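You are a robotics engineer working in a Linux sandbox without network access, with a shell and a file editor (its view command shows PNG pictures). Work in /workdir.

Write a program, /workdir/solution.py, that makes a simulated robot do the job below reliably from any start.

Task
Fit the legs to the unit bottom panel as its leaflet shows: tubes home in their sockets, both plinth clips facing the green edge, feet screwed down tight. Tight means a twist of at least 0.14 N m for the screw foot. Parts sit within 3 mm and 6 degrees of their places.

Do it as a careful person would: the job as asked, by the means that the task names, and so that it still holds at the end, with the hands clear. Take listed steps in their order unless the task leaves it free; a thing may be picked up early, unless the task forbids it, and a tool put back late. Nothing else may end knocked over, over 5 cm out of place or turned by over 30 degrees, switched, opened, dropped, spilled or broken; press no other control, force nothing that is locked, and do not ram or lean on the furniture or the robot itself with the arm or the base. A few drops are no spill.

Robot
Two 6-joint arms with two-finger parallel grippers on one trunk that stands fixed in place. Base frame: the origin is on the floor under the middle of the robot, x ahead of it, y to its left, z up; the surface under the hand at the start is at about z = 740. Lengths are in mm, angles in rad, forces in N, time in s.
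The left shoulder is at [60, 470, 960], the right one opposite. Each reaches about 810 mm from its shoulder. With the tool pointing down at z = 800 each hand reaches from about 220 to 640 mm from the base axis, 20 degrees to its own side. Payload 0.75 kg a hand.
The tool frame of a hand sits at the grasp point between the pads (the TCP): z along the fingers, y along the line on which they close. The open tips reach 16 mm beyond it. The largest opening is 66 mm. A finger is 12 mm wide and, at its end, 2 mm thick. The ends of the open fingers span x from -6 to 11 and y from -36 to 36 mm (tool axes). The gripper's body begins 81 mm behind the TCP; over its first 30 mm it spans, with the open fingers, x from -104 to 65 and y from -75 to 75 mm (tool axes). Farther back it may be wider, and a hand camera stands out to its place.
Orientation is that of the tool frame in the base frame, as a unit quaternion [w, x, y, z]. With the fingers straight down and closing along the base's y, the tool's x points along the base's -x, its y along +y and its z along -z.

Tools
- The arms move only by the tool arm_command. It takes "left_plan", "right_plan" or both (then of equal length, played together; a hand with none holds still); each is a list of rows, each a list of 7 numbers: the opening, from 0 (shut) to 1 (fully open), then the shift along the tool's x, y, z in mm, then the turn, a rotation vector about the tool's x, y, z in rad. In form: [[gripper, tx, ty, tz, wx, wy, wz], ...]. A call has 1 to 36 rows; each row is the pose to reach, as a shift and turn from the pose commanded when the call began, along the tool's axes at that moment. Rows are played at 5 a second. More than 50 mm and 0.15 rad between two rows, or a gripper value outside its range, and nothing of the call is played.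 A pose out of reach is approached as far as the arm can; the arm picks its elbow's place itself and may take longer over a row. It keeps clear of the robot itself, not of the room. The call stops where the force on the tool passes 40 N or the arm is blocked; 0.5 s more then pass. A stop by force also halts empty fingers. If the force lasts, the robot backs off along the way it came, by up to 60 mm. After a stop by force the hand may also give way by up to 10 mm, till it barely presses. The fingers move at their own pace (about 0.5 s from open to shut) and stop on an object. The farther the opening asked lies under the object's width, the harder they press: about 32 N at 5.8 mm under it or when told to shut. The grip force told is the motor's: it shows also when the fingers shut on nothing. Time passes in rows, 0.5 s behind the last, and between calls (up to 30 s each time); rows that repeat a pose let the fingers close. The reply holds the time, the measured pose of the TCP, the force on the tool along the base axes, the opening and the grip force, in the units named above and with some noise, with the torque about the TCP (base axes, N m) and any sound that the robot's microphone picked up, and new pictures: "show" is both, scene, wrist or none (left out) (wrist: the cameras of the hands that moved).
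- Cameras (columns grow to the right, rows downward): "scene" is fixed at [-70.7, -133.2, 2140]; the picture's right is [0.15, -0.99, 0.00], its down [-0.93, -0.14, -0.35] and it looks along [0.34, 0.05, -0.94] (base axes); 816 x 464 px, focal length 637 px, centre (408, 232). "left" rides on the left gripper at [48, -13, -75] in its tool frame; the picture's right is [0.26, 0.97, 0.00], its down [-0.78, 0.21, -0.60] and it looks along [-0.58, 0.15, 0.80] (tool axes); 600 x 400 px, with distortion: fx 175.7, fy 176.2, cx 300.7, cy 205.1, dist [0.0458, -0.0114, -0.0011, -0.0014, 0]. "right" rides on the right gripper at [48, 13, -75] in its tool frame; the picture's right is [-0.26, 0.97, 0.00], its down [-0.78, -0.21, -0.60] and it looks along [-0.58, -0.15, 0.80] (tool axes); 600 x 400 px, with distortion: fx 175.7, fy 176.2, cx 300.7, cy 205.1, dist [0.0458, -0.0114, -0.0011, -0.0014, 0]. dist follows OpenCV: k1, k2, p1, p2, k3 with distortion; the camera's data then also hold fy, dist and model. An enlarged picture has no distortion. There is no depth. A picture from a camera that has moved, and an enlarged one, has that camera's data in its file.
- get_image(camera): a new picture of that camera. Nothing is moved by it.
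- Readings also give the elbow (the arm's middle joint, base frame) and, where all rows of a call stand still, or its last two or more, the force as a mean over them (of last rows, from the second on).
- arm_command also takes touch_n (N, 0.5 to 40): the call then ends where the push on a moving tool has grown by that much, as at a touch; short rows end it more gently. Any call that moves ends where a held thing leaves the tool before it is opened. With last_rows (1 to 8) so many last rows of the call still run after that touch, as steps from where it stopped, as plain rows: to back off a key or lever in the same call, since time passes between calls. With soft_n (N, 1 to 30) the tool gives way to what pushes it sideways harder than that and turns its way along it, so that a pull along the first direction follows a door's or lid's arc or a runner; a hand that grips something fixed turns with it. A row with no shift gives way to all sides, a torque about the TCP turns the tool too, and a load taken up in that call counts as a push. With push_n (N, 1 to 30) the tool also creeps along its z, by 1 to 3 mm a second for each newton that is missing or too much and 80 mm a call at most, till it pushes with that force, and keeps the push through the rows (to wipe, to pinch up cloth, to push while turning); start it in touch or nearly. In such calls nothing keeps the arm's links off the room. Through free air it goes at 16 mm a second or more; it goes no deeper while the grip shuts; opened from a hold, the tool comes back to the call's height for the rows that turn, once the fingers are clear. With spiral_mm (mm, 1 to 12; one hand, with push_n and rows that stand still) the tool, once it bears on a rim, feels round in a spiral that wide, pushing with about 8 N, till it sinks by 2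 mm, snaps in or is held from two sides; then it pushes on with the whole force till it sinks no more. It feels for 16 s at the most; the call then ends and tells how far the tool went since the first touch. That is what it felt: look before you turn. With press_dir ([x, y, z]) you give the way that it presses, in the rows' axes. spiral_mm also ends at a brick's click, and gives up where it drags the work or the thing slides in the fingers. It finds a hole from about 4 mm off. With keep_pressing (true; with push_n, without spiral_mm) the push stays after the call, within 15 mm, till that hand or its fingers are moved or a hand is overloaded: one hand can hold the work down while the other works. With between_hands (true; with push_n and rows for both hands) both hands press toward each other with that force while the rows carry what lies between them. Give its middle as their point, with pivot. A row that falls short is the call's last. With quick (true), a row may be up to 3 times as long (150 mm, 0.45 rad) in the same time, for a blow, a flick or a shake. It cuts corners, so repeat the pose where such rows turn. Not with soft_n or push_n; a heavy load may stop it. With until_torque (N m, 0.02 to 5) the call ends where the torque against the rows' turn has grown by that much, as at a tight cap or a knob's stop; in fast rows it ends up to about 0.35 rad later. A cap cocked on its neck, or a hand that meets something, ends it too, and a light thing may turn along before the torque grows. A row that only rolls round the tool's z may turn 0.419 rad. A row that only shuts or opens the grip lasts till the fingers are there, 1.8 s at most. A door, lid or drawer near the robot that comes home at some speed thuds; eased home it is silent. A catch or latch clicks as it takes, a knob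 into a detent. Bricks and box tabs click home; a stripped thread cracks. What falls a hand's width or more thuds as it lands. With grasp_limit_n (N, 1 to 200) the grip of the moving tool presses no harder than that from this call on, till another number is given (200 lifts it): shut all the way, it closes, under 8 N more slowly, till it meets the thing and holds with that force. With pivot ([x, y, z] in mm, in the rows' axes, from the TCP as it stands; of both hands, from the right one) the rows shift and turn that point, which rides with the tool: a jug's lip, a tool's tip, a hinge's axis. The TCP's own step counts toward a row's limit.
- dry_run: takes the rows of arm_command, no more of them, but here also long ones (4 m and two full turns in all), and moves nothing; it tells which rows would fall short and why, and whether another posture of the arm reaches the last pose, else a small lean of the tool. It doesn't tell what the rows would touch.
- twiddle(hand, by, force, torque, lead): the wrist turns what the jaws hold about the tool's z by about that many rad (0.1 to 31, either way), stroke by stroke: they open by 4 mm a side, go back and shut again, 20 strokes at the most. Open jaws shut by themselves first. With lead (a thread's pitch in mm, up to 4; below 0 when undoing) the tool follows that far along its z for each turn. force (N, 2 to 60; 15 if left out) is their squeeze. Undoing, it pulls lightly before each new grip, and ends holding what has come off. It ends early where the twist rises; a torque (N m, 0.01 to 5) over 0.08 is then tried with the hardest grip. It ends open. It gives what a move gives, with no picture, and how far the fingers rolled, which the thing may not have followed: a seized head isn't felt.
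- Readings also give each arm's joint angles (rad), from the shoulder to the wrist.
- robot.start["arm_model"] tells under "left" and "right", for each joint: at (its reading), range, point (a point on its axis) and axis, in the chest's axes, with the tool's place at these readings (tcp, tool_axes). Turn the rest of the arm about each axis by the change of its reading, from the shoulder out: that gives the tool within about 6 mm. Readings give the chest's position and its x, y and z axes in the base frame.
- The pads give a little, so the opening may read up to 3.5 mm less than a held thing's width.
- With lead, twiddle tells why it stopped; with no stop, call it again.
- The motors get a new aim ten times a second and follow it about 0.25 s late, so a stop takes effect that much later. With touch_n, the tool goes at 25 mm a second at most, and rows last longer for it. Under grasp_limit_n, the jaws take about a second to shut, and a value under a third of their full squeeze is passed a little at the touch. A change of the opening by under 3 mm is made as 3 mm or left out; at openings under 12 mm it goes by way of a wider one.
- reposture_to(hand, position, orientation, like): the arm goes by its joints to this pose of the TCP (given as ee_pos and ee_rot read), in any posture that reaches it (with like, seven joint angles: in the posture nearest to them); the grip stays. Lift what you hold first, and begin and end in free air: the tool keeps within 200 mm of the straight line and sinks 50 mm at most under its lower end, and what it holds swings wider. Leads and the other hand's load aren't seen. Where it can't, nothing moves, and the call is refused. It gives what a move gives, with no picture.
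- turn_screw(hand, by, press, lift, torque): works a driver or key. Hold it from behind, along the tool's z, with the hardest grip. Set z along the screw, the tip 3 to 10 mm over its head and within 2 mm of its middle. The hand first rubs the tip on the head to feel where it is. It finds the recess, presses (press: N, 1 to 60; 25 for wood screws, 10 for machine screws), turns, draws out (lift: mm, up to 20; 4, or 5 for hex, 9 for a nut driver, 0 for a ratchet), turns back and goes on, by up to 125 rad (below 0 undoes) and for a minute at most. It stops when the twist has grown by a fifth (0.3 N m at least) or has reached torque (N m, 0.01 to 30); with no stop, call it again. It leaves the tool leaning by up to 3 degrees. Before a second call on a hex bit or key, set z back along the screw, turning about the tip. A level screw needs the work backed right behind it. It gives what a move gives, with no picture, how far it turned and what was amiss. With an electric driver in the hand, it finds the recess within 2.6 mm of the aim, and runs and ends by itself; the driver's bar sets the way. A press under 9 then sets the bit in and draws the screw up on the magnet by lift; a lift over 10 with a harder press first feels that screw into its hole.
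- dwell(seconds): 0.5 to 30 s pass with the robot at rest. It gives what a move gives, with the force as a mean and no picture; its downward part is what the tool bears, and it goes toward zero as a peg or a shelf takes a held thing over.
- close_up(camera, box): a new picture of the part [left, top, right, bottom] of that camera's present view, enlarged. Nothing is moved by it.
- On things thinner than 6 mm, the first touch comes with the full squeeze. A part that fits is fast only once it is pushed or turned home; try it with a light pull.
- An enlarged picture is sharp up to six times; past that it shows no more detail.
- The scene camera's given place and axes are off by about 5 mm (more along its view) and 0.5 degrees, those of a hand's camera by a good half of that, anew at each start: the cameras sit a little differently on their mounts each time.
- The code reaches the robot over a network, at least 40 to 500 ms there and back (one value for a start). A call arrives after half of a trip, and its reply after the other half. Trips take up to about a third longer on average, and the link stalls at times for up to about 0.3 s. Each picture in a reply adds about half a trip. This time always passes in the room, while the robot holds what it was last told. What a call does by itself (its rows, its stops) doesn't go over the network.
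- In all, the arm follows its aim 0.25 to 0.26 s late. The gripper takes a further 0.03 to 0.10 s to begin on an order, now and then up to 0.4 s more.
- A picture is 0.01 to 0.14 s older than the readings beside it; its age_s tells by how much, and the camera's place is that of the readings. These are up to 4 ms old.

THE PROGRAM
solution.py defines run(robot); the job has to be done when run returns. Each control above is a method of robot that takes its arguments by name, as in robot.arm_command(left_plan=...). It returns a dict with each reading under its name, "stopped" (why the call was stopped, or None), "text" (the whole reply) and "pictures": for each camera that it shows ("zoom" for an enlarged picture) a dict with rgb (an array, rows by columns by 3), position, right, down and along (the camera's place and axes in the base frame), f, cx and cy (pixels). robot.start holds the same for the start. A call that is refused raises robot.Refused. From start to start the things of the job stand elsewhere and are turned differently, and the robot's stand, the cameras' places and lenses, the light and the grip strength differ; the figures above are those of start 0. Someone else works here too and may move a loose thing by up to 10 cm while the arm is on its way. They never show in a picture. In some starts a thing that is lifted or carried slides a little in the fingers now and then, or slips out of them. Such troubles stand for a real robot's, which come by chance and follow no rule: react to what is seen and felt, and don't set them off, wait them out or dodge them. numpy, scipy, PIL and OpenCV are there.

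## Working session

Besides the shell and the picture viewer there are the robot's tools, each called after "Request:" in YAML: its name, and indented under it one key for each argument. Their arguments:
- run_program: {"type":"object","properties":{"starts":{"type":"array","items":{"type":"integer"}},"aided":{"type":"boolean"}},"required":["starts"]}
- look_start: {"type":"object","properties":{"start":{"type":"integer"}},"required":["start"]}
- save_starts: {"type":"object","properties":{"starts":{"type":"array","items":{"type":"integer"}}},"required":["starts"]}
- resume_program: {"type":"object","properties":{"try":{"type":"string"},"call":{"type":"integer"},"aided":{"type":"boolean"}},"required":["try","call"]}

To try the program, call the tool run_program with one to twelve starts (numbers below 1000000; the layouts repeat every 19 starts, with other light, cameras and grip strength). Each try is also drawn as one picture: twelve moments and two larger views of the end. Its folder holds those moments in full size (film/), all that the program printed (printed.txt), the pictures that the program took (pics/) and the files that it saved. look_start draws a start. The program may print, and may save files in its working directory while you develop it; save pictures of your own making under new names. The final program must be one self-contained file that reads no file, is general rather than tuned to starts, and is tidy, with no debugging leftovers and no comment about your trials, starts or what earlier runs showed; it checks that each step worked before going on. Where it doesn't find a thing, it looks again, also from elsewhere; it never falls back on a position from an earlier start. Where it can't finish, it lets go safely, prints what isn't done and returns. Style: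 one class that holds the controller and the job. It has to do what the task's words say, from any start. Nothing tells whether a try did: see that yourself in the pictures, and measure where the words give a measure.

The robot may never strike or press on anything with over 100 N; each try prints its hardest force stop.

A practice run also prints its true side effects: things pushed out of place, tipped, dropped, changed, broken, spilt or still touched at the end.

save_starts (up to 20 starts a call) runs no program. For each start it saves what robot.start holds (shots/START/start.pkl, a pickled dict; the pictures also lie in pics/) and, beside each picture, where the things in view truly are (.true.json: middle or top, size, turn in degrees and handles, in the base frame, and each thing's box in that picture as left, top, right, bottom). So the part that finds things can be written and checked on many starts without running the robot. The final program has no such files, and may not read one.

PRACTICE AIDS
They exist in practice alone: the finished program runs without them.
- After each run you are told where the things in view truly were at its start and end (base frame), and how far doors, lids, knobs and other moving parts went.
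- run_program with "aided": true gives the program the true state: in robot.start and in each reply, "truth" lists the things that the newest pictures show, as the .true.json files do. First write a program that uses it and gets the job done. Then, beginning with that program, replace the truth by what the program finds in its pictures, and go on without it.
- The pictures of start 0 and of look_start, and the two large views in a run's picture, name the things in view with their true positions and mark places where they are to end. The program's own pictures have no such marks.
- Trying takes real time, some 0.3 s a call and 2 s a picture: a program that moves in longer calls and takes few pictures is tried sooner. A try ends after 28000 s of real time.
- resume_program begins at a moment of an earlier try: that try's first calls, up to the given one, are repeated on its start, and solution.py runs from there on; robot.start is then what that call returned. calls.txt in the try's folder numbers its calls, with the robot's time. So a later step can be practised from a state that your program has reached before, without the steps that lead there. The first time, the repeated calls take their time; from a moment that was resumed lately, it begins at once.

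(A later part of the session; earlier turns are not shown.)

```bash
cd /workdir && cat src/30*.py src/35*.py
```

```text
# ---------------------------------------------------------------- pictures

ANY_STEP, MIN_TRUST, SAT = 0.55, 0.4, 0.5


def make_view(picture, T=None):
    """A picture with its lens, its pose, and its brightness and warmth as two channels."""
    rgb = picture["rgb"].astype(np.float32) / 255
    light = cv2.GaussianBlur(rgb.mean(2), (0, 0), 0.6)
    soft = cv2.GaussianBlur(rgb, (0, 0), 0.9)
    warmth = (soft[..., 0] - soft[..., 2]) / (soft[..., 0] + soft[..., 2] + 0.25)
    told = pose(orthonormal(np.array([picture[k] for k in ("right", "down", "along")]).T), picture["position"])
    return Record(rgb=rgb, tones=np.dstack([light, warmth]), told=told, T=told if T is None else T,
                  f=np.array([picture["f"], picture.get("fy", picture["f"])]),
                  centre=np.array([picture["cx"], picture["cy"]]), dist=np.array(picture["dist"]) if "dist" in picture else None,
                  size=np.array(rgb.shape[1::-1]), screens=[])


def project(view, points):
    """Pixels of points given in the base frame."""
    p = (points - view.T[:3, 3]) @ view.T[:3, :3]
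    xy = p[..., :2] / np.maximum(p[..., 2:], 1e-2)
    if view.dist is not None:
        k1, k2, p1, p2, k3 = view.dist
        x, y = xy[..., 0], xy[..., 1]
        r2 = np.minimum(x * x + y * y, 4.6)
        gain = 1 + r2 * (k1 + r2 * (k2 + r2 * k3))
        xy = np.stack([x * gain + 2 * p1 * x * y + p2 * (r2 + 2 * x * x),
                       y * gain + 2 * p2 * x * y + p1 * (r2 + 2 * y * y)], -1)
    return xy * view.f + view.centre - 0.5


def in_picture(view, pixels, margin=3):
    return ((pixels > margin) & (pixels < view.size - 1 - margin)).all(-1)


def sample(image, pixels):
    """The image's values at pixels, an array of shape (rows, columns, 2)."""
    pixels = np.clip(pixels, -1e4, 1e4).astype(np.float32)
    return cv2.remap(image, pixels, None, cv2.INTER_LINEAR, borderMode=cv2.BORDER_REPLICATE)


def visible_edges(view, shape, T, others=(), spacing=3.0, margin=3):
    """The edges of a shape that show in a view: points (own frame), the directions across them
    and the step in tone that is expected along those directions."""
    eye = view.T[:3, 3]
    local, along = edge_points(shape, moved(inverse(T), eye), spacing)
    points, along = moved(T, local), along @ T[:3, :3].T
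    across = np.cross(along, unit(points - eye))
    keep = in_picture(view, project(view, points), margin) & (np.linalg.norm(across, axis=1) > 0.25)
    local, points, along, across = local[keep], points[keep], along[keep], unit(across[keep])
    count = len(points)
    rays = unit(np.vstack([points + 0.4 * across, points - 0.4 * across]) - eye)
    depth, tone, owner = cast([(shape, T), *others], eye, rays)
    distance = np.linalg.norm(points - eye, axis=1)
    nearer = np.where(depth[:count] < depth[count:], owner[:count], owner[count:])
    change = tone[:count] - tone[count:]
    outline = (owner[:count] != owner[count:]) & (nearer == 0)
    keep = ((owner[:count] == 0) | (owner[count:] == 0)) & ((np.abs(change).sum(1) > 0.05) | outline)
    keep &= np.abs(np.minimum(depth[:count], depth[count:]) - distance) < 6
    keep &= cast(view.screens, eye, rays[:count])[0] > distance
    R = T[:3, :3]
    return Record(points=local[keep], along=along[keep] @ R, across=across[keep] @ R, change=change[keep])


def edge_frames(view, edges, T):
    """Pixels of the edge points, and the normals to the edges there."""
    points = moved(T, edges.points)
    pixels = project(view, points)
    along = unit(project(view, points + 0.2 * edges.along @ T[:3, :3].T) - pixels)
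    normal = np.c_[-along[:, 1], along[:, 0]]
    side = ((project(view, points + 0.2 * edges.across @ T[:3, :3].T) - pixels) * normal).sum(1)
    return pixels, normal * np.where(side < 0, -1, 1)[:, None]


def match_edges(view, edges, T, reach):
    """For each edge point the best step of tone within reach pixels: where it is, the normal, its strength."""
    pixels, normal = edge_frames(view, edges, T)
    offsets = np.arange(-reach - 1.5, reach + 1.6, 0.5)
    line = pixels[:, None] + normal[:, None] * offsets[:, None]
    along = np.c_[-normal[:, 1], normal[:, 0]][:, None]
    profile = sum(sample(view.tones, line + k * along) for k in (-1.5, 0, 1.5)) / 3
    slope = profile[:, 4:] - profile[:, :-4]
    response = np.maximum((slope * unit(edges.change)[:, None]).sum(2), ANY_STEP * np.linalg.norm(slope, axis=2))
    offsets = offsets[2:-2]
    peak = (response[:, 1:-1] >= response[:, :-2]) & (response[:, 1:-1] > response[:, 2:])
    strength = response[:, 1:-1] / (0.15 + np.minimum(profile[:, 5:-1, 0], profile[:, 1:-5, 0]))
    merit = np.where(peak, np.tanh(strength / SAT) * (1 - 0.5 * (offsets[1:-1] / reach) ** 2), 0)
    best, rows = merit.argmax(1), np.arange(len(pixels))
    a, b, c = (response[rows, best + k] for k in range(3))
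    found = offsets[best + 1] + 0.25 * np.clip((c - a) / np.maximum(2 * b - a - c, 1e-6), -1, 1)
    strength = np.where(merit[rows, best] > 0, strength[rows, best], 0)
    return pixels + normal * found[:, None], normal, strength


def fit(views, shape, T, prior, others=(), reach=(8, 4, 2), spacing=3.0, start=None):
    """Fits a shape's edges to pictures. T is the expected pose and prior the covariance (or the six
    deviations) of a twist in its frame. Gives the pose, the pictures' information about such a twist,
    the number of edge points in view and the share of them that was found."""
    prior = np.asarray(prior, float)
    stiffness = np.linalg.inv(np.diag(prior ** 2) if prior.ndim == 1 else prior)
    now = T if start is None else start
    information, seen, share = np.zeros((6, 6)), 0, 0.0
    sharpest = max(view.f[0] for view in views)
    for pixels in reach:
        sets = []
        for view in views:
            edges = visible_edges(view, shape, now, others, spacing)
            if len(edges.points):
                own = max(2.0, round(pixels * view.f[0] / sharpest))
                sets.append((view, edges, own, *match_edges(view, edges, now, own)))
        if not sets:
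            return Record(T=T, information=np.zeros((6, 6)), seen=0, share=0.0)
        for narrowing in (1.0, 0.6, 0.4, 0.3):
            information, pull, found, wanted = np.zeros((6, 6)), np.zeros(6), 0.0, 0.0
            for view, edges, own, target, normal, strength in sets:
                at = project(view, moved(now, edges.points))
                miss = ((target - at) * normal).sum(1)
                J = np.stack([((project(view, moved(now @ step(d), edges.points)) - at) * normal).sum(1) / d.sum()
                              for d in np.diag([0.02] * 3 + [2e-4] * 3)], 1)
                width = max(0.7, own * narrowing)
                trust = np.clip(np.linalg.norm(edges.change, axis=1) / 0.25, MIN_TRUST, 1)
                weight = trust * np.clip(strength / 0.15, 0, 1) ** 2 / (1 + (miss / width) ** 2) ** 2
                weight /= (0.8 + 0.2 * own) ** 2
                information += J.T @ (J * weight[:, None])
                pull += J.T @ (weight * miss)
                found += (trust * ((strength > 0.06) & (np.abs(miss) < 1.5))).sum()
                wanted += trust.sum()
            now = now @ step(np.linalg.solve(information + stiffness, pull - stiffness @ twist_of(inverse(T) @ now)))
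            seen, share = wanted, found / wanted
    return Record(T=now, information=information, seen=seen, share=share)


def agreement(view, edges, poses, blur):
    """How well the edges agree with a picture at each of many poses, from 0 to 1; blur in pixels."""
    if not len(edges.points):
        return np.zeros(len(poses))
    tones = cv2.GaussianBlur(view.tones, (0, 0), blur)
    poses = np.asarray(poses)
    R, p = poses[:, :3, :3].transpose(0, 2, 1), poses[:, None, :3, 3]
    points = edges.points @ R + p
    pixels = project(view, points)
    normal = unit(project(view, points + 0.2 * edges.across @ R) - pixels) * (1 + blur)
    a, b = sample(tones, pixels + normal), sample(tones, pixels - normal)
    strength = ((a - b) * unit(edges.change)).sum(2) / (0.15 + np.minimum(a[..., 0], b[..., 0]))
    trust = np.minimum(1, np.linalg.norm(edges.change, axis=1) / 0.25)
    return (np.tanh(strength / 0.5) * in_picture(view, pixels)) @ trust / trust.sum()



def locate(views, shape, T, prior, others=(), spacing=2.0):
    """Like fit, with the first view searched beforehand where the pose is unsure by more than a few pixels."""
    edges = visible_edges(views[0], shape, T, others, 3 * spacing)
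    if len(edges.points) < 8:
        return Record(T=T, information=np.zeros((6, 6)), seen=0, share=0.0)
    draws = np.random.default_rng(0).standard_normal((600, 6)) @ np.linalg.cholesky(prior).T
    guesses = [T] + [T @ step(d) for d in draws[:40]]
    pixels = np.array([project(views[0], moved(guess, edges.points)) for guess in guesses])
    unsure, starts = np.median(np.linalg.norm(pixels - pixels[0], axis=2)), [T]
    if unsure > 2:
        guesses += [T @ step(1.3 * d) for d in draws]
        starts = [guesses[k] for k in np.argsort(-agreement(views[0], edges, guesses, min(unsure / 3, 3)))[:3]]
    best = max((fit(views[:1], shape, T, prior, others, (8, 4, 2) if unsure > 6 else (4, 2), 1.5 * spacing, start)
                for start in starts), key=lambda found: found.share)
    return fit(views, shape, T, prior, others, (9, 5, 3), spacing, best.T) if len(views) > 1 else best


def pixel_owners(view, things, stride=4):
    """For a coarse grid of pixels, the number of the thing that is seen there: -1 for none, -2 for a finger."""
    u, v = np.meshgrid(*(np.arange(0, n, stride) + stride / 2 for n in view.size))
    lens = np.array([[view.f[0], 0, view.centre[0]], [0, view.f[1], view.centre[1]], [0, 0, 1]])
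    xy = cv2.undistortPoints(np.c_[u.ravel(), v.ravel()][:, None], lens, view.dist)[:, 0]
    rays = unit(np.c_[xy, np.ones(len(xy))]) @ view.T[:3, :3].T
    owner = cast(things + view.screens, view.T[:3, 3], rays)[2]
    return np.where(owner >= len(things), -2, owner).reshape(u.shape)


def full_size(view, coarse):
    return cv2.resize(coarse.astype(np.float32), tuple(int(n) for n in view.size))


def values_at(view, image, free, poses, points):
    """An image's values at points of a thing in many poses, and whether each of them is in plain sight."""
    world = points @ poses[:, :3, :3].transpose(0, 2, 1) + poses[:, None, :3, 3]
    pixels = project(view, world)
    both = np.dstack([image, free]).astype(np.float32)
    values = np.concatenate([sample(both, pixels[k:k + 30000]) for k in range(0, len(poses), 30000)])
    return values[..., 0], (values[..., 1] > 0.9) & in_picture(view, pixels)


def grid_about(T, spans, strides):
    """Poses round T, shifted in x and y and turned about z."""
    x, y, yaw = (a.ravel() for a in np.meshgrid(*(np.arange(-(n // d), n // d + 1) * d for n, d in zip(spans, strides))))
    poses = np.tile(np.eye(4), (len(x), 1, 1))
    poses[:, :3, :3] = Rotation.from_rotvec(np.outer(yaw * DEG, UP)).as_matrix()
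    poses[:, 0, 3], poses[:, 1, 3] = x, y
    return T @ poses


def border_pairs(outline, z, width, spacing):
    """Pairs of points just inside and just outside a level outline."""
    return np.array([[[*(a + (b - a) * s - k * width * n), z] for k in (1, -1)]
                     for a, b, n in zip(outline, np.roll(outline, -1, 0), sides(outline)[0])
                     for count in [max(1, round(np.linalg.norm(b - a) / spacing))]
                     for s in (np.arange(count) + 0.5) / count])


def best_match(views, images, poses, pairs):
    """The pose at which the images are most often higher at the first point of a pair than at the second,
    and the number of pairs that speak for it."""
    score = np.zeros(len(poses))
    for view, image in zip(views, images):
        free = full_size(view, pixel_owners(view, []) == -1)
        values, seen = values_at(view, image, free, poses, pairs.reshape(-1, 3))
        score += (np.tanh(values[:, ::2] - values[:, 1::2]) * seen[:, ::2] * seen[:, 1::2]).sum(1)
    return poses[score.argmax()], score.max()


def log_colours(view, blur):
    """Brightness, blueness and redness as logarithms, so that their steps do not depend on the exposure."""
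    r, g, b = np.log(cv2.GaussianBlur(view.rgb, (0, 0), blur) + 0.04).transpose(2, 0, 1)
    return (r + g + b) / 3, b - (r + g) / 2, r - g


def guess_panel(view):
    """Where four dark sockets on a white sheet are likeliest, and how likely, from 0 to 1."""
    pairs = np.vstack([border_pairs(rectangle(x - 29, x + 29, y - 29, y + 29), 6, 11, 60)[:, ::-1] for x, y in SOCKETS])
    image = [log_colours(view, 1.5)[0] / 1.2]
    T = best_match([view], image, grid_about(shift(450, 0, PANEL_Z), (220, 300, 90), (12, 12, 6)), pairs)[0]
    pairs = np.vstack([border_pairs(rectangle(x - 30, x + 30, y - 30, y + 30), 6, 6, 20)[:, ::-1] for x, y in SOCKETS])
    T, score = best_match([view], image, grid_about(T, (18, 18, 9), (3, 3, 1.5)), pairs)
    return T, score / len(pairs)


def green_edge_lead(view, panel):
    """How much greener the edge at the panel's -x is than the one at its +x, summed over what is in sight."""
    free, lead = full_size(view, pixel_owners(view, []) == -1), 0.0
    pairs = np.array([[[-100, y, 0], [-121, y, 0]] for y in range(-60, 61, 10)], float)
    for sign in (1, -1):
        values, seen = values_at(view, log_colours(view, 0.7)[2], free, panel[None], pairs.reshape(-1, 3) * [sign, 1, 1])
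        lead += sign * ((values[0, ::2] - values[0, 1::2] - 0.08) * seen[0, ::2] * seen[0, 1::2]).sum()
    return lead


def find_board(views, near):
    """The reddish board on the green table, with its two racks."""
    colours = [log_colours(view, 1.0) for view in views]
    reds, T = [c[2] / 0.12 for c in colours], shift(*near[:2], BOARD_Z)
    for spans, strides, width in (((120, 120, 20), (12, 12, 2), 12), ((12, 12, 2), (2, 2, 0.5), 4)):
        T = best_match(views, reds, grid_about(T, spans, strides), border_pairs(BOARD[0].outline, -4, width, 60))[0]
    racks = np.vstack([border_pairs(rack.outline, rack.z1, 5, 40) for rack in BOARD[1:]])
    return best_match(views, [c[0] / 0.3 for c in colours], np.array([T, T @ upright([0, 0, 0], np.pi)]), racks)[0]


def find_leaflet(views, board):
    """The white sheet that leans back behind the board."""
    images, T = [log_colours(view, 1.0)[0] / 0.4 for view in views], shift(board[0, 3] + 230, board[1, 3], TABLE_Z)
    for spans, strides, width in (((84, 240, 27), (12, 16, 3), 12), ((15, 15, 3), (3, 3, 0.75), 4)):
        pairs = border_pairs(rectangle(0, 302, -210, 210), 0, width, 50)
        T = best_match(views, images, grid_about(T, spans, strides), moved(pose(rot([0, LEAFLET_LEAN - 90 * DEG, 0])), pairs))[0]
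    return T @ pose(rot([0, LEAFLET_LEAN, 0]))


def search_images(view, known, cue):
    """Brightness and warmth, each with the pixels that no known thing hides, and where small spots stand out
    by a cue: the weights of brightness and blueness, and the greatest width in pixels."""
    free = cv2.erode(full_size(view, pixel_owners(view, known) == -1), np.ones((3, 3)))
    light, blue, _ = log_colours(view, 1.2)
    image = np.where(free > 0.9, cue[0] * light + cue[1] * blue, 9).astype(np.float32)
    spots = cv2.morphologyEx(image, cv2.MORPH_TOPHAT, np.ones((cue[2], cue[2]))).clip(0, 1) * (free > 0.9)
    return Record(tones=np.dstack([light, -1.6 * blue, free]), free=free, spots=cv2.GaussianBlur(spots, (0, 0), 6))


def support(view, tones, shape, poses):
    """For each of many like poses, how much of a shape's edges a picture bears out, and how much it shows."""
    T = poses[len(poses) // 2]
    edges = visible_edges(Record(**{**vars(view), "screens": []}), shape, T, (), 7.0, -150)
    if len(edges.points) < 5:
        return np.zeros((2, len(poses)))
    pixels = project(view, edges.points @ poses[:, :3, :3].transpose(0, 2, 1) + poses[:, None, :3, 3])
    normal = 2 * edge_frames(view, edges, T)[1]
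    a, b = sample(tones, pixels + normal), sample(tones, pixels - normal)
    seen = (np.minimum(a[..., 2], b[..., 2]) > 0.9) & in_picture(view, pixels)
    trust = np.minimum(1, np.linalg.norm(edges.change, axis=1) / 0.25)
    agreed = np.tanh(((a - b)[..., :2] * unit(edges.change)).sum(2) / 0.25)
    return np.array([agreed * seen, seen]) @ trust / trust.sum()


def nearness(view, points):
    """A weight for what a view tells about points, which falls with the size of its pixels there."""
    return np.minimum(1, 2.1 * view.f[0] / np.linalg.norm(points - view.T[:3, 3], axis=-1)) ** 3


def sweep(views, images, shape, spots, turns):
    """The best score and pose of a shape at each spot of a square grid, over some turns and all views."""
    side = round(len(spots) ** 0.5)
    best, poses = np.zeros(len(spots)), np.tile(np.eye(4), (len(spots), 1, 1))
    for turn in turns:
        tried = np.tile(turn, (len(spots), 1, 1))
        tried[:, :3, 3] += spots
        total, weight = 0.0, 0.5
        for view, image in zip(views, images):
            agreed, seen = nearness(view, spots.mean(0)) * support(view, image.tones, shape, tried)
            total = total + (agreed + cv2.dilate(agreed.reshape(side, side), np.ones((3, 3))).ravel()) / 2
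            weight = weight + seen
        better = total / weight > best
        best[better], poses[better] = (total / weight)[better], tried[better]
    return best, poses


def level_doubt(kind, T, mm, yaw, tilt=0.02):
    """The covariance, in its own frame, of a part that may be shifted and turned on what it lies on."""
    return carried_doubt(kind, inverse(T) @ shift(*moved(T, kind.middle)), [mm, mm, 1.5, tilt, tilt, yaw])


def carried_doubt(kind, frame, deviations):
    """The covariance of a part's pose from deviations in another frame. A round part is not let spin."""
    A = adjoint(frame) * deviations
    A[5] *= len(kind.spins) == 1
    return A @ A.T + 1e-8 * np.eye(6)
```

```bash
cd /workdir && cat src/40*.py src/45*.py src/50*.py src/55*.py
```

```text
# ---------------------------------------------------------------- an arm's kinematics

MOVING_JOINTS = [0, 1, 3, 4, 5, 6]
DROOP = np.array([0, 0.002, 0.0024, 0.02, 0.01, 0])  # rad for each N m of the arm's weight
FRICTION = np.array([0.0055, 0.013, 0.0095, 0.004, 0.005, 0.006])  # half of each joint's dead band, rad
JOINT_SETS = (np.arange(1, 64)[:, None] >> np.arange(6)) & 1


def make_arm(start, name):
    """An arm's lengths and limits. Its angles are counted as the right arm counts them."""
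    model = start["arm_model"][name]
    points = np.array(model["point"])[MOVING_JOINTS]
    sign = np.where([1, 0, 0, 1, 0, 1], np.sign(model["axis"][0][2]), 1.0)
    at = np.array(model["at"])[MOVING_JOINTS] * sign
    upper = points[2] - points[1]
    arm = Record(name=name, sign=sign, shoulder=points[1] + start["chest position"],
                 upper=np.linalg.norm(upper), bend=np.arctan2(upper @ flat(at[0]), upper[2]) - at[1],
                 fore=np.linalg.norm(points[4] - points[2]), hand=np.linalg.norm(model["tcp"] - points[4]),
                 limits=np.sort(np.array(model["range"])[MOVING_JOINTS] * sign[:, None], 1), q=at)
    arm.mount = inverse(chain(arm, at)[0]) @ make_view(start["pictures"][name]).told
    return arm


def chain(arm, q):
    """The tool's pose at these angles, and a point on each joint's axis with that axis."""
    R1 = rot(UP * q[0])
    elbow = arm.shoulder + arm.upper * R1 @ [np.sin(q[1] + arm.bend), 0, np.cos(q[1] + arm.bend)]
    R4 = R1 @ rot([0, q[1] + q[2], 0]) @ rot(UP * q[3])
    wrist = elbow + arm.fore * R4[:, 2]
    R6 = R4 @ rot([0, q[4], 0]) @ rot(UP * q[5])
    return (pose(R6, wrist + arm.hand * R6[:, 2]), np.array([arm.shoulder, arm.shoulder, elbow, wrist, wrist, wrist]),
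            np.array([UP, R1[:, 1], R1[:, 1], R4[:, 2], R4[:, 1], R6[:, 2]]))


def jacobian(arm, q, point):
    _, points, axes = chain(arm, q)
    return np.vstack([np.cross(axes, point - points).T, axes.T])


def angles_for(arm, T):
    """Joint angles for one or many tool poses, and the reach that is left over (mm)."""
    R = T[..., :3, :3]
    w = T[..., :3, 3] - arm.hand * R[..., 2] - arm.shoulder
    q1, span = np.arctan2(w[..., 1], w[..., 0]), np.linalg.norm(w, axis=-1)
    d = np.clip(span, 20, arm.upper + arm.fore - 0.01)
    rise = np.arctan2(np.hypot(w[..., 0], w[..., 1]), w[..., 2])
    upper = rise - np.arccos((arm.upper ** 2 + d ** 2 - arm.fore ** 2) / (2 * arm.upper * d))
    fore = rise + np.arccos((arm.fore ** 2 + d ** 2 - arm.upper ** 2) / (2 * arm.fore * d))
    c, s, cf, sf = np.cos(q1), np.sin(q1), np.cos(fore), np.sin(fore)
    rows = np.stack([np.stack([c * cf, s * cf, -sf], -1), np.stack([-s, c, 0 * c], -1),
                     np.stack([c * sf, s * sf, cf], -1)], -2)
    W = rows @ R
    q = [q1, upper - arm.bend, fore - upper + arm.bend, np.arctan2(W[..., 1, 2], W[..., 0, 2]),
         np.arccos(np.clip(W[..., 2, 2], -1, 1)), np.arctan2(W[..., 2, 1], -W[..., 2, 0])]
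    return np.stack(q, -1), arm.upper + arm.fore - span


def weight_torques(arm, q):
    """Roughly what the arm's own weight asks of each joint, in N m."""
    T, points, axes = chain(arm, q)
    masses = [(1.2, (points[1] + points[2]) / 2, 2), (1.2, (points[2] + points[4]) / 2, 3),
              (0.9, (points[4] + T[:3, 3]) / 2, 5)]
    return sum(kg * (np.cross(at - points, -0.0098 * UP) * axes).sum(1) * (np.arange(6) < carried)
               for kg, at, carried in masses)



# ---------------------------------------------------------------- room for the hand, and ways to hold a part

def bulk(shape, T=np.eye(4)):
    """The solids of a shape at a pose, as boxes and cylinders to keep clear of."""
    blocks = []
    for s in shape:
        low, high = np.r_[s.outline.min(0), s.z0], np.r_[s.outline.max(0), s.z1]
        blocks.append(Record(T=T @ shift(*(low + high) / 2), half=(high - low) / 2, radius=s.radius or 0.0))
    return blocks


def distances(block, points):
    """How far points are from a block; below 0 inside it."""
    d = np.abs((points - block.T[:3, 3]) @ block.T[:3, :3]) - block.half
    return outside(outside(d[..., 0] + block.radius, d[..., 1] + block.radius) - block.radius, d[..., 2])


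def outside(a, b):
    return np.hypot(np.maximum(a, 0), np.maximum(b, 0)) + np.minimum(np.maximum(a, b), 0)


def spaced(a, b, spacing):
    return np.linspace(a, b, int(np.ceil(np.max(np.abs(np.subtract(b, a))) / spacing)) + 1)


def loft(sections, spacing):
    """Points on the skin of a body that is given by its sections (z, x0, x1, y0, y1)."""
    levels = [sections[0]] + [s for a, b in zip(sections, sections[1:]) for s in spaced(a, b, spacing)[1:]]
    return np.array([[x, y, z] for k, (z, x0, x1, y0, y1) in enumerate(levels)
                     for x in spaced(x0, x1, spacing) for y in spaced(y0, y1, spacing)
                     if k == 0 or x in (x0, x1) or y in (y0, y1)])


def patch_of(points, needs, side=0):
    """Points that need so much room; those of a finger move to their side with the opening."""
    middle = (points.min(0) + points.max(0)) / 2
    return Record(points=points, needs=needs, side=side, middle=middle,
                  size=(np.linalg.norm(points - middle, axis=1) + needs).max())


def hand_skin(spacing, growth):
    """The fingers, rail, camera, bracket and wrist. The room needed grows with the distance from the tips."""
    finger = loft([(16, -6, 6, 0, 3), (0, -10, 10, 0, 8), (-34, -19, 19, 0, 20), (-54, -30, 30, 0, 27)], spacing / 2)
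    body = [(-81, -111, -30, 30, 75), (-62, -100, 35, 65, 36), (-95, -140, -104, -50, 35), (-135, -230, -40, 40, 40)]
    return ([patch_of(finger * [1, side, 1], 1.5 + growth * (16 - finger[:, 2]), side) for side in (-1, 1)]
            + [patch_of(loft([(z, x0, x1, -y, y) for z in (z0, z1)], spacing), 9.0) for z0, z1, x0, x1, y in body])


HAND = hand_skin(24.0, 0.07)


def room_left(skin, poses, blocks, opening=66.0):
    """For each pose and block, by how much the skin keeps clearer of it than it needs to (30 mm at most)."""
    room = np.full((len(poses), len(blocks)), 30.0)
    for patch in skin:
        origins = poses[:, :3, 3] + poses[:, :3, 1] * np.reshape(opening, (-1, 1)) * patch.side / 2
        middles = poses[:, :3, :3] @ patch.middle + origins
        for k, block in enumerate(blocks):
            near = np.flatnonzero(distances(block, middles) < patch.size + room[:, k])
            if len(near):
                points = patch.points @ poses[near, :3, :3].transpose(0, 2, 1) + origins[near, None]
                room[near, k] = np.minimum(room[near, k], (distances(block, points) - patch.needs).min(1))
    return room


def strain(arm, poses):
    """A cost for how awkward each tool pose is for the arm; infinite where it is out of the question."""
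    q, reach = angles_for(arm, poses)
    spare = np.minimum(q - arm.limits[:, 0], arm.limits[:, 1] - q).min(-1)
    lean = np.arccos(np.clip(-poses[..., 2, 2], -1, 1))
    possible = (reach > 15) & (spare > 6 * DEG) & (q[..., 4] > 16 * DEG) & (np.abs(q[..., 3]) < 125 * DEG)
    cost = (4 * np.exp(-np.maximum(reach - 15, 0) / 20) + 4 * np.exp((16 * DEG - q[..., 4]) / (10 * DEG))
            + 3 * np.exp(-np.maximum(spare, 0) / (10 * DEG)) + 3 * (lean / (45 * DEG)) ** 2
            + 0.15 * (q[..., 3] ** 2 + q[..., 5] ** 2))
    return np.where(possible & (lean < 62 * DEG), cost, np.inf)


def pose_costs(arm, poses, opening, blocks, rise):
    """The costs of tool poses with level jaws that are come to from so far straight above."""
    every, opening = poses.reshape(-1, 4, 4), np.broadcast_to(opening, poses.shape[:-2]).ravel()
    cost = np.full(len(every), np.inf)
    down = np.flatnonzero((every[:, 2, 2] < -0.45) & (np.abs(every[:, 2, 1]) < 0.3))
    cost[down] = np.maximum(strain(arm, every[down]), strain(arm, shift(z=rise) @ every[down]))
    left = np.flatnonzero(np.isfinite(cost))
    if len(left):
        room = room_left(HAND, every[left], blocks, opening[left])
        cost[left] += np.where(room.min(1) > -2.5, (4 * np.exp(-room / 5) + 8 * np.maximum(-room, 0)).sum(1), np.inf)
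    return cost.reshape(poses.shape[:-2])


def hold(at, heading, lean, depth, width):
    """A grasp (the tool's pose in the part's frame) with the pads' middle so far short of a point."""
    return Record(T=shift(*at) @ pose(attitude(heading * DEG, lean * DEG)) @ shift(z=-depth), lean=lean * DEG,
                  width=width)


def resting(corners, tilt, period, rarity):
    """A way to lie: the pose on z = 0 with the middle over the origin, the turns about the upright
    that look different, and how much better than usual such a match has to be."""
    R = rot([0, tilt * DEG, 0])
    middle = R @ (corners.min(0) + corners.max(0)) / 2
    return Record(T=pose(R, [-middle[0], -middle[1], -(corners @ R[2]).min()]), rarity=rarity,
                  yaws=np.arange(0, period, 15) * DEG)


def make_kind(name, count, shape, hull, seat, stroke, spins, rests, holds):
    """A kind of part: it is fitted by a stroke down to a seat over the panel's face, looks alike at so many
    spins about its axis, and may lie about in the given turns. Holds that would touch it elsewhere are left out."""
    grasps, skin = np.array([h.T for h in holds]), hand_skin(6.0, 0.0)
    room = [room_left(skin, grasps, bulk(hull), [h.width + play for h in holds]).min(1) for play in (5, LEAST_PLAY)]
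    holds = [h for h, free in zip(holds, np.min(room, 0) > 0) if free]
    corners = np.array([[*xy, z] for s in hull for xy in s.outline[::len(s.outline) // 8 or 1]
                        for z in spaced(s.z0, s.z1, 30)])
    return Record(name=name, count=count, shape=shape, hull=hull, seat=seat, stroke=stroke, corners=corners,
                  middle=(corners.min(0) + corners.max(0)) / 2, holds=holds, grasps=np.array([h.T for h in holds]),
                  openings=np.array([h.width + LEAST_PLAY for h in holds]),
                  spins=np.array([upright([0, 0, 0], k * 2 * np.pi / spins) for k in range(spins)]),
                  rests=[resting(corners, *rest) for rest in rests])


MOVE_COST = 14.0
FULL_OPENING = 66.0
SAFE_HEIGHT = 865.0  # over any loose part
LEAST_PLAY = 10.0  # by how much the jaws open wider than a part, in tight places
LEANS = [0, *(k * a for a in (10, 20, 30, 40, 50, 60, 75, 90, 105, 120, 130, 140) for k in (1, -1))]
TUBES = make_kind("tube", 4, TUBE, [cylinder(TUBE_RADIUS, 0, TUBE_LENGTH, BLACK, BLACK)], SOCKET_FLOOR, 22.0, 24,
                  [(0, 1, 0.0), (90, 180, 0.05)],
                  [hold((0, 0, z), 0, lean, 6, 34.0) for lean in LEANS
                   for z in ((74, 48) if abs(lean) < 70 else (48, 28, 12))])
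CLIPS = make_kind("clip", 2, CLIP, CLIP[:2] + [cylinder(RING_RADIUS, 0, RING_HEIGHT, WHITE, WHITE)], COLLAR_TOP, 74.0, 1,
                  [(0, 360, 0.0), (-90, 360, 0.05), (166, 360, 0.12)],
                  [hold((0, 0, 13), side + heading, lean, 8, 43.0) for side in (0, 180)
                   for heading in (0, -12, 12, -24, 24) for lean in LEANS]
                  + [hold((1.65 - PLATE_FACE, 0, 28), heading, lean, 10, 3.3) for heading in (90, -90)
                     for lean in LEANS[:7]])
FEET = make_kind("foot", 4, FOOT, FOOT, THREAD_START, 14.0, 24,
                 [(0, 1, 0.0), (180, 1, 0.08), (90, 360, 0.12), (61, 360, 0.12)],
                 [hold((0, 0, z), 0, lean, 8, 52.0) for lean in LEANS
                  for z in ((39, 42) if abs(lean) < 70 else (37,))])
TUBES.outline, CLIPS.outline, FEET.outline = ROUND_TUBE, CLIP, FOOT
TUBES.probes, CLIPS.probes, FEET.probes = (20, 60), (16, 36), (20, 42)
TUBES.cue, CLIPS.cue, FEET.cue = (-1.0, 0.0, 45), (1.0, 1.5, 11), (0.0, 4.0, 55)
SURE_MATCH, FAIR_MATCH = 0.45, 0.3
PRESENT, ABSENT = 0.5, 0.35  # shares of a part's edges that a picture bears out
KINDS = (TUBES, FEET, CLIPS)
OUTLOOKS = [(-70, 230, 200, 0, 0), (70, 300, 220, 0, 5), (0, 300, 240, -90, 0), (20, 100, 185, -45, 15)]
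MORE_OUTLOOKS = [(-110, 60, 220, -90, 0), (-90, 400, 240, 0, 0), (60, 440, 240, -90, 0), (110, 170, 200, -20, 15)]
SLIDE = np.array([2.5, 2.0, 2.5, 0.025, 0.07, 0.03])  # how a part may have moved in the fingers, in the tool frame
LOOK_DISTANCE = 85.0
TURNING_GRIP, TIGHT_TWIST, HEX_PLAY = 47.0, 0.25, 4 * DEG

class Trouble(Exception):
    """A step did not work out."""


class LegFitter:
    """Drives both arms and fits the legs.

    The motors' readings are a few degrees off, so a Kalman filter learns each arm's joint offsets and
    camera mount from every sight of the panel. All poses are true poses in the frame so found.
    """

    OFFSETS, MOUNT, SAG, LOCAL = slice(0, 6), slice(6, 12), slice(12, 18), slice(18, 24)
    SCENE, PANEL, RISE = slice(48, 54), slice(54, 57), 57
    LOCAL_ERROR = np.array([0.6] * 3 + [0.003] * 3)

    def __init__(self, robot):
        self.robot = robot
        self.arms = [make_arm(robot.start, name) for name in ("left", "right")]
        for k, arm in enumerate(self.arms):
            arm.states = slice(24 * k, 24 * k + 24)
            arm.held, arm.grip, arm.lag, arm.way, arm.friction = None, 1.0, np.zeros(6), np.zeros(6), FRICTION
            arm.side = 1 - 2 * k
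            arm.sent = chain(arm, arm.q)[0]
        own = np.r_[0.015, 0.012, 0.012, 0.03, 0.03, 0.03, [2.5] * 3, [0.005] * 3,
                    1e-5, 0.001, 0.002, 0.003, 0.003, 1e-5, self.LOCAL_ERROR]
        self.state = np.zeros(58)
        self.doubt = np.diag(np.r_[own, own, 5, 5, 10, [0.01] * 3, 30, 30, 0.2, 3] ** 2)
        self.panel, self.board, self.leaflet, self.parts = None, None, None, []
        self.last_seen = self.arms[0].shoulder
        self.note(robot.start)

    # ------------------------------------------------------------ where the hands truly are

    def note(self, reply):
        """Takes in the readings of a reply."""
        self.reply = reply
        for arm in self.arms:
            q = np.array(reply[arm.name + "_joint angles"])[MOVING_JOINTS] * arm.sign
            before, now = chain(arm, arm.q)[0], chain(arm, q)[0]
            J = jacobian(arm, q, now[:3, 3])[:3]
            arm.q = q + J.T @ np.linalg.solve(J @ J.T + 5e4 * np.eye(3), reply[arm.name + "_ee_pos"] - now[:3, 3])
            arm.opening, arm.force = reply[arm.name + "_opening"], np.array(reply[arm.name + "_force"])
            arm.torque = np.array(reply[arm.name + "_wrist_torque"])
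            distance, angle = apart(before, now)
            kept = np.exp(-distance / 150 - angle / 0.8)
            k = np.arange(58)[arm.states][self.LOCAL]
            self.state[k] *= kept
            self.doubt[k] *= kept
            self.doubt[:, k] *= kept
            self.doubt[k, k] += (1 - kept ** 2) * self.LOCAL_ERROR ** 2

    def tool(self, arm, q=None):
        q, own = arm.q if q is None else q, self.state[arm.states]
        true_angles = q + own[self.OFFSETS] + own[self.SAG] * weight_torques(arm, q)
        return shift(z=self.state[self.RISE]) @ chain(arm, true_angles)[0] @ step(own[self.LOCAL])

    def mount(self, arm):
        return arm.mount @ step(self.state[arm.states][self.MOUNT])

    def motor_angles(self, arm, T):
        """The readings at which the tool truly has the pose T."""
        own = self.state[arm.states]
        q, _ = angles_for(arm, shift(z=-self.state[self.RISE]) @ T @ inverse(step(own[self.LOCAL])))
        return q - own[self.OFFSETS] - own[self.SAG] * weight_torques(arm, q)

    def in_hand(self, arm):
        """The held part's pose in the tool frame. It is kept relative to the camera that saw it."""
        return self.mount(arm) @ arm.held.from_camera

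    # ------------------------------------------------------------ pictures

    def view_of(self, picture, arm=None):
        view = make_view(picture)
        view.arm = arm
        if arm is not None:
            view.q, view.opening = angles_for(arm, view.told @ inverse(arm.mount))[0], arm.opening
        return self.placed(view)

    def placed(self, view):
        """Gives a view the camera pose that is now believed."""
        if view.arm is None:
            view.T = shift(z=self.state[self.RISE]) @ view.told @ step(self.state[self.SCENE])
        else:
            tool = self.tool(view.arm, view.q)
            view.T = tool @ self.mount(view.arm)
            view.screens = [(FINGERS[k], tool @ shift(y=k * view.opening / 2)) for k in (-1, 1)]
        return view

    def picture(self, arm=None):
        """A new view from an arm's camera, or from the scene camera."""
        name = arm.name if arm else "scene"
        return self.view_of(self.robot.get_image(camera=name)["pictures"][name], arm)

    def close_up(self, view, points):
        """An enlarged view of these points, or None where they are out of the picture."""
        pixels = project(view, np.asarray(points))
        low, high = np.maximum(pixels.min(0) - 4, 0), np.minimum(pixels.max(0) + 4, view.size)
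        if (high - low).min() < 8:
            return None
        box = [int(v) for v in (*low, *high)]
        reply = self.robot.close_up(camera=view.arm.name if view.arm else "scene", box=box)
        return self.view_of(reply["pictures"]["zoom"], view.arm)

    def panel_influence(self, view):
        """How each state shifts the panel, as a twist in its own frame, in this view."""
        H = np.zeros((6, 58))
        H[2, self.RISE] = 1
        if view.arm is None:
            H[:, self.SCENE] = adjoint(view.T)
        else:
            J = jacobian(view.arm, view.q, np.zeros(3))
            H[:, view.arm.states] = np.hstack([J, adjoint(view.T), J * weight_torques(view.arm, view.q),
                                               adjoint(self.tool(view.arm, view.q))])
        H = -adjoint(inverse(self.panel)) @ H
        H[[0, 1, 5], self.PANEL] = np.eye(3)
        return H

    def sight_panel(self, views):
        """Fits the panel in views from one place and corrects the filter. Tells whether it was seen."""
        H = self.panel_influence(views[0])
        spread = H @ self.doubt @ H.T + np.diag([0.1] * 3 + [3e-4] * 3) ** 2
        best = locate(views, PANEL, self.panel, spread, self.part_shapes(), 2.7)
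        if best.share < 0.55 or best.seen < 70:
            return False
        change = self.doubt @ H.T @ np.linalg.solve(spread, twist_of(inverse(self.panel) @ best.T))
        gain = best.information @ np.linalg.inv(np.eye(6) + spread @ best.information)
        self.doubt -= self.doubt @ H.T @ gain @ H @ self.doubt
        self.doubt = (self.doubt + self.doubt.T) / 2
        self.state += change
        self.panel = self.panel @ upright([*change[self.PANEL][:2], 0], change[self.PANEL][2])
        for view in views:
            self.placed(view)
        return True

    def doubt_panel(self, mm, angle):
        """Allows for the panel having been pushed."""
        self.doubt[self.PANEL, self.PANEL] += np.diag([mm, mm, angle]) ** 2

    # ------------------------------------------------------------ moving

    def play(self, arm, poses, grip=None, **options):
        """Sends commanded tool poses as rows, in as many calls as it takes. Tells whether none was stopped."""
        arm.grip = arm.grip if grip is None else grip
        rows, last = [], arm.sent
        for T in poses:
            change = twist_of(inverse(last) @ T)
            most = 0.41 if np.abs(change[:5]).max() < 1e-6 else 0.147
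            count = int(max(np.linalg.norm(change[:3]) / 49, np.linalg.norm(change[3:]) / most)) + 1
            rows += [between(last, T, (k + 1) / count) for k in range(count)]
            last = T
        while rows:
            plan = [twist_of(inverse(arm.sent) @ T) for T in rows[:36]]
            plan = plan[:next((k for k, row in enumerate(plan) if np.linalg.norm(row[3:]) > 2.7), 36)]
            self.note(self.robot.arm_command(**{arm.name + "_plan": [[arm.grip, *row.tolist()] for row in plan]},
                                             **options))
            arm.sent, rows = rows[len(plan) - 1], rows[len(plan):]
            if self.reply["stopped"]:
                arm.sent, arm.way = chain(arm, arm.q)[0], np.zeros(6)
                return False
        return True

    def trailing(self, arm, q):
        """How far each joint rests from its command, through weight and friction."""
        return arm.lag + DROOP * weight_torques(arm, q) - arm.way * arm.friction

    def learn_trailing(self, arm, gain):
        """Corrects the model of droop and friction by where the arm came to rest in free air."""
        surprise = gain * (arm.q - angles_for(arm, arm.sent)[0] - self.trailing(arm, arm.q))
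        friction = np.clip(arm.friction - 0.3 * surprise * arm.way, 0.6 * FRICTION, 1.4 * FRICTION)
        arm.lag = arm.lag + surprise + arm.way * (friction - arm.friction)
        arm.friction = friction

    def follow(self, arm, angles, grip=None, **options):
        """Takes the motors through a list of angles, a row for each, allowing for friction."""
        poses, before = [], arm.q
        for q in angles:
            arm.way = np.clip(arm.way + (q - before) / 0.001, -1, 1)
            poses.append(chain(arm, q - self.trailing(arm, q))[0])
            before = q
        return self.play(arm, poses, grip, **options)

    def line(self, arm, T, speed=200.0, grip=None, free=True, **options):
        """Takes the tool along a straight line to a true pose, easing off at the end."""
        start = self.tool(arm)
        distance, angle = apart(start, T)
        count = int(max(distance * 5 / speed, angle / 0.12)) + 1
        shares = [*(np.arange(1, count) / count), 1 - 0.25 / count, 1]
        done = self.follow(arm, [self.motor_angles(arm, between(start, T, s)) for s in shares], grip, **options)
        if done and free:
            self.learn_trailing(arm, 0.4)
        return done

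    def nudge(self, arm, T, point, height_weight=0.4):
        """One small step toward a pose, by those joints alone that help more than their friction harms."""
        now = self.tool(arm)
        at = moved(now, point)
        weights = np.array([1, 1, height_weight, 45, 45, 35])
        miss = np.r_[moved(T, point) - at, rotvec(T[:3, :3] @ now[:3, :3].T)] * weights
        J = jacobian(arm, arm.q, at) * weights[:, None]
        used = J * JOINT_SETS[:, None]
        changes = np.linalg.solve(used.transpose(0, 2, 1) @ used + 25 * np.eye(6), (miss @ used)[..., None])[..., 0]
        slack = JOINT_SETS * (0.12 * np.abs(np.sign(changes) - arm.way) * arm.friction + 2e-4)
        best = (((changes @ J.T - miss) ** 2).sum(1) + slack ** 2 @ (J ** 2).sum(0)).argmin()
        self.learn_trailing(arm, 1.0)
        arm.way = np.where(JOINT_SETS[best], np.sign(changes[best]), arm.way)
        q = arm.q + changes[best]
        return self.play(arm, [chain(arm, q - self.trailing(arm, q))[0]])

    def settle(self, arm, T, level=0.5, height=2.0, point=(0, 0, 0), tries=6):
        """Brings a point of the tool to within so many mm of where it is at the pose T."""
        for attempt in range(tries + 1):
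            now = self.tool(arm)
            miss = moved(T, point) - moved(now, point)
            if np.hypot(*miss[:2]) < level and abs(miss[2]) < height and apart(now, T)[1] < 0.02:
                return True
            if attempt == tries or not self.nudge(arm, T, point):
                return False

    def take_posture(self, arm, T):
        """Goes to a pose by the joints, which also makes the commanded pose known again."""
        q = self.motor_angles(arm, T)
        goal = chain(arm, q)[0]
        x, y, z, w = Rotation.from_matrix(goal[:3, :3]).as_quat()
        self.note(self.robot.reposture_to(hand=arm.name, position=goal[:3, 3].tolist(), orientation=[w, x, y, z],
                                          like=np.insert(q * arm.sign, 2, 0).tolist()))
        arm.sent, arm.way = goal, np.zeros(6)

    def set_opening(self, arm, opening):
        if abs(opening / FULL_OPENING - arm.grip) > 0.01:
            self.play(arm, [arm.sent], opening / FULL_OPENING)

    def raised(self, arm, T, height, inward=0.0):
        """A pose so much higher and nearer to the shoulder, and nearer still where the arm needs that."""
        toward = unit((arm.shoulder - moved(T, [0, 0, -arm.hand])) * [1, 1, 0])
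        poses = np.array([shift(*(UP * height + toward * d)) @ T for d in inward + np.arange(0, 240, 3)])
        q, reach = angles_for(arm, poses)
        return poses[((reach > 12) & (q[:, 4] < arm.limits[4, 1] - 0.08)).argmax()]

    def skin_of(self, arm):
        """The hand's skin with what it holds."""
        return HAND + ([patch_of(moved(self.in_hand(arm), arm.held.part.kind.corners), 5.0)] if arm.held else [])

    def way_over(self, arm, T, ceiling, inward):
        """Motor angles along the legs of a way: up till all is over a ceiling, across, and down to T."""
        points = np.vstack([patch.points for patch in self.skin_of(arm)])

        def lack(pose_):
            return max(0.0, ceiling - moved(pose_, points)[:, 2].min())
        up, down = ([q] + [self.motor_angles(arm, self.raised(arm, end, h)) for h in spaced(0, lack(end), 30)[1:]]
                    for q, end in ((arm.q, self.tool(arm)), (self.motor_angles(arm, T), T)))
        A, B, across = self.tool(arm, up[-1]), self.tool(arm, down[-1]), [up[-1]]
        for share in np.arange(1, 6) / 6:
            q = up[-1] + (down[-1] - up[-1]) * share
            on = self.tool(arm, q)
            if ceiling < SAFE_HEIGHT:
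                on[:3, 3] = between(A, B, share)[:3, 3]
            q[:3] = self.motor_angles(arm, self.raised(arm, on, lack(on), inward * np.sin(np.pi * share)))[:3]
            across.append(q)
        return [np.array(leg) for leg in (up, across + [down[-1]], down[::-1]) if len(leg) > 1]

    def paced(self, arm, leg, pace):
        """The rows for a leg of a way, gentle at both ends; at a pace of 1 the arm goes as fast as it may."""
        poses = [chain(arm, q)[0] for q in leg]
        along = np.cumsum([0] + [np.max(np.divide(apart(A, B), (44, 0.135))) / pace + 1e-6 for A, B in zip(poses, poses[1:])])
        k = np.arange(int(along[-1] + 2.6))
        shares = np.cumsum(np.minimum(1, 0.4 * np.minimum(k + 1, len(k) - k)))
        return np.transpose([np.interp(shares / shares[-1] * along[-1], along, joint) for joint in leg.T])

    def travel(self, arm, T, pace=1.0):
        """Takes the hand to a pose by the lowest way that is clear. A long way leads over all that may stand about."""
        skin, blocks, now = self.skin_of(arm), self.obstacles(), self.tool(arm)
        ways = [(SAFE_HEIGHT + h, inward, 8) for h, inward in ((0, 0), (25, 0), (55, 0), (55, 70), (95, 70), (120, 160))]
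        if gap(now[:3, 3], T[:3, 3]) < 130 and apart(now, T)[1] < 0.6:
            ways = [(ceiling, 0, 0) for ceiling in (0, 790, 815, 840)] + ways
        options = []
        for ceiling, inward, margin in ways:
            legs = self.way_over(arm, T, ceiling, inward)
            poses = np.array([self.tool(arm, q) for q in [arm.q] + [q for leg in legs for q in self.paced(arm, leg, 0.4)]])
            room = room_left(skin, poses, blocks, arm.opening)
            options.append(((np.minimum(room[[0, -1]].min(0), margin) - room.min(0)).max(), legs))
            if options[-1][0] < 1:
                break
        lack, legs = min(options, key=lambda option: option[0])
        if lack > 14:
            raise Trouble("no clear way")
        if not self.follow(arm, [q for leg in legs for q in self.paced(arm, leg, pace)] + [legs[-1][-1]]):
            raise Trouble("stopped on the way: " + self.reply["stopped"])
        self.learn_trailing(arm, 0.4)

    def rise(self, arm, height, speed=100.0):
        if not self.line(arm, self.raised(arm, self.tool(arm), height), speed):
            raise Trouble("stopped on the way up: " + self.reply["stopped"])

    def home(self, arm):
        return pose(attitude(0, 0), [280, 500 * arm.side, 1020])

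    def make_way_for(self, arm):
        """Parks the other arm, or both."""
        for other in self.arms:
            if other is not arm and apart(self.tool(other), self.home(other))[0] > 80:
                self.travel(other, self.home(other))
```

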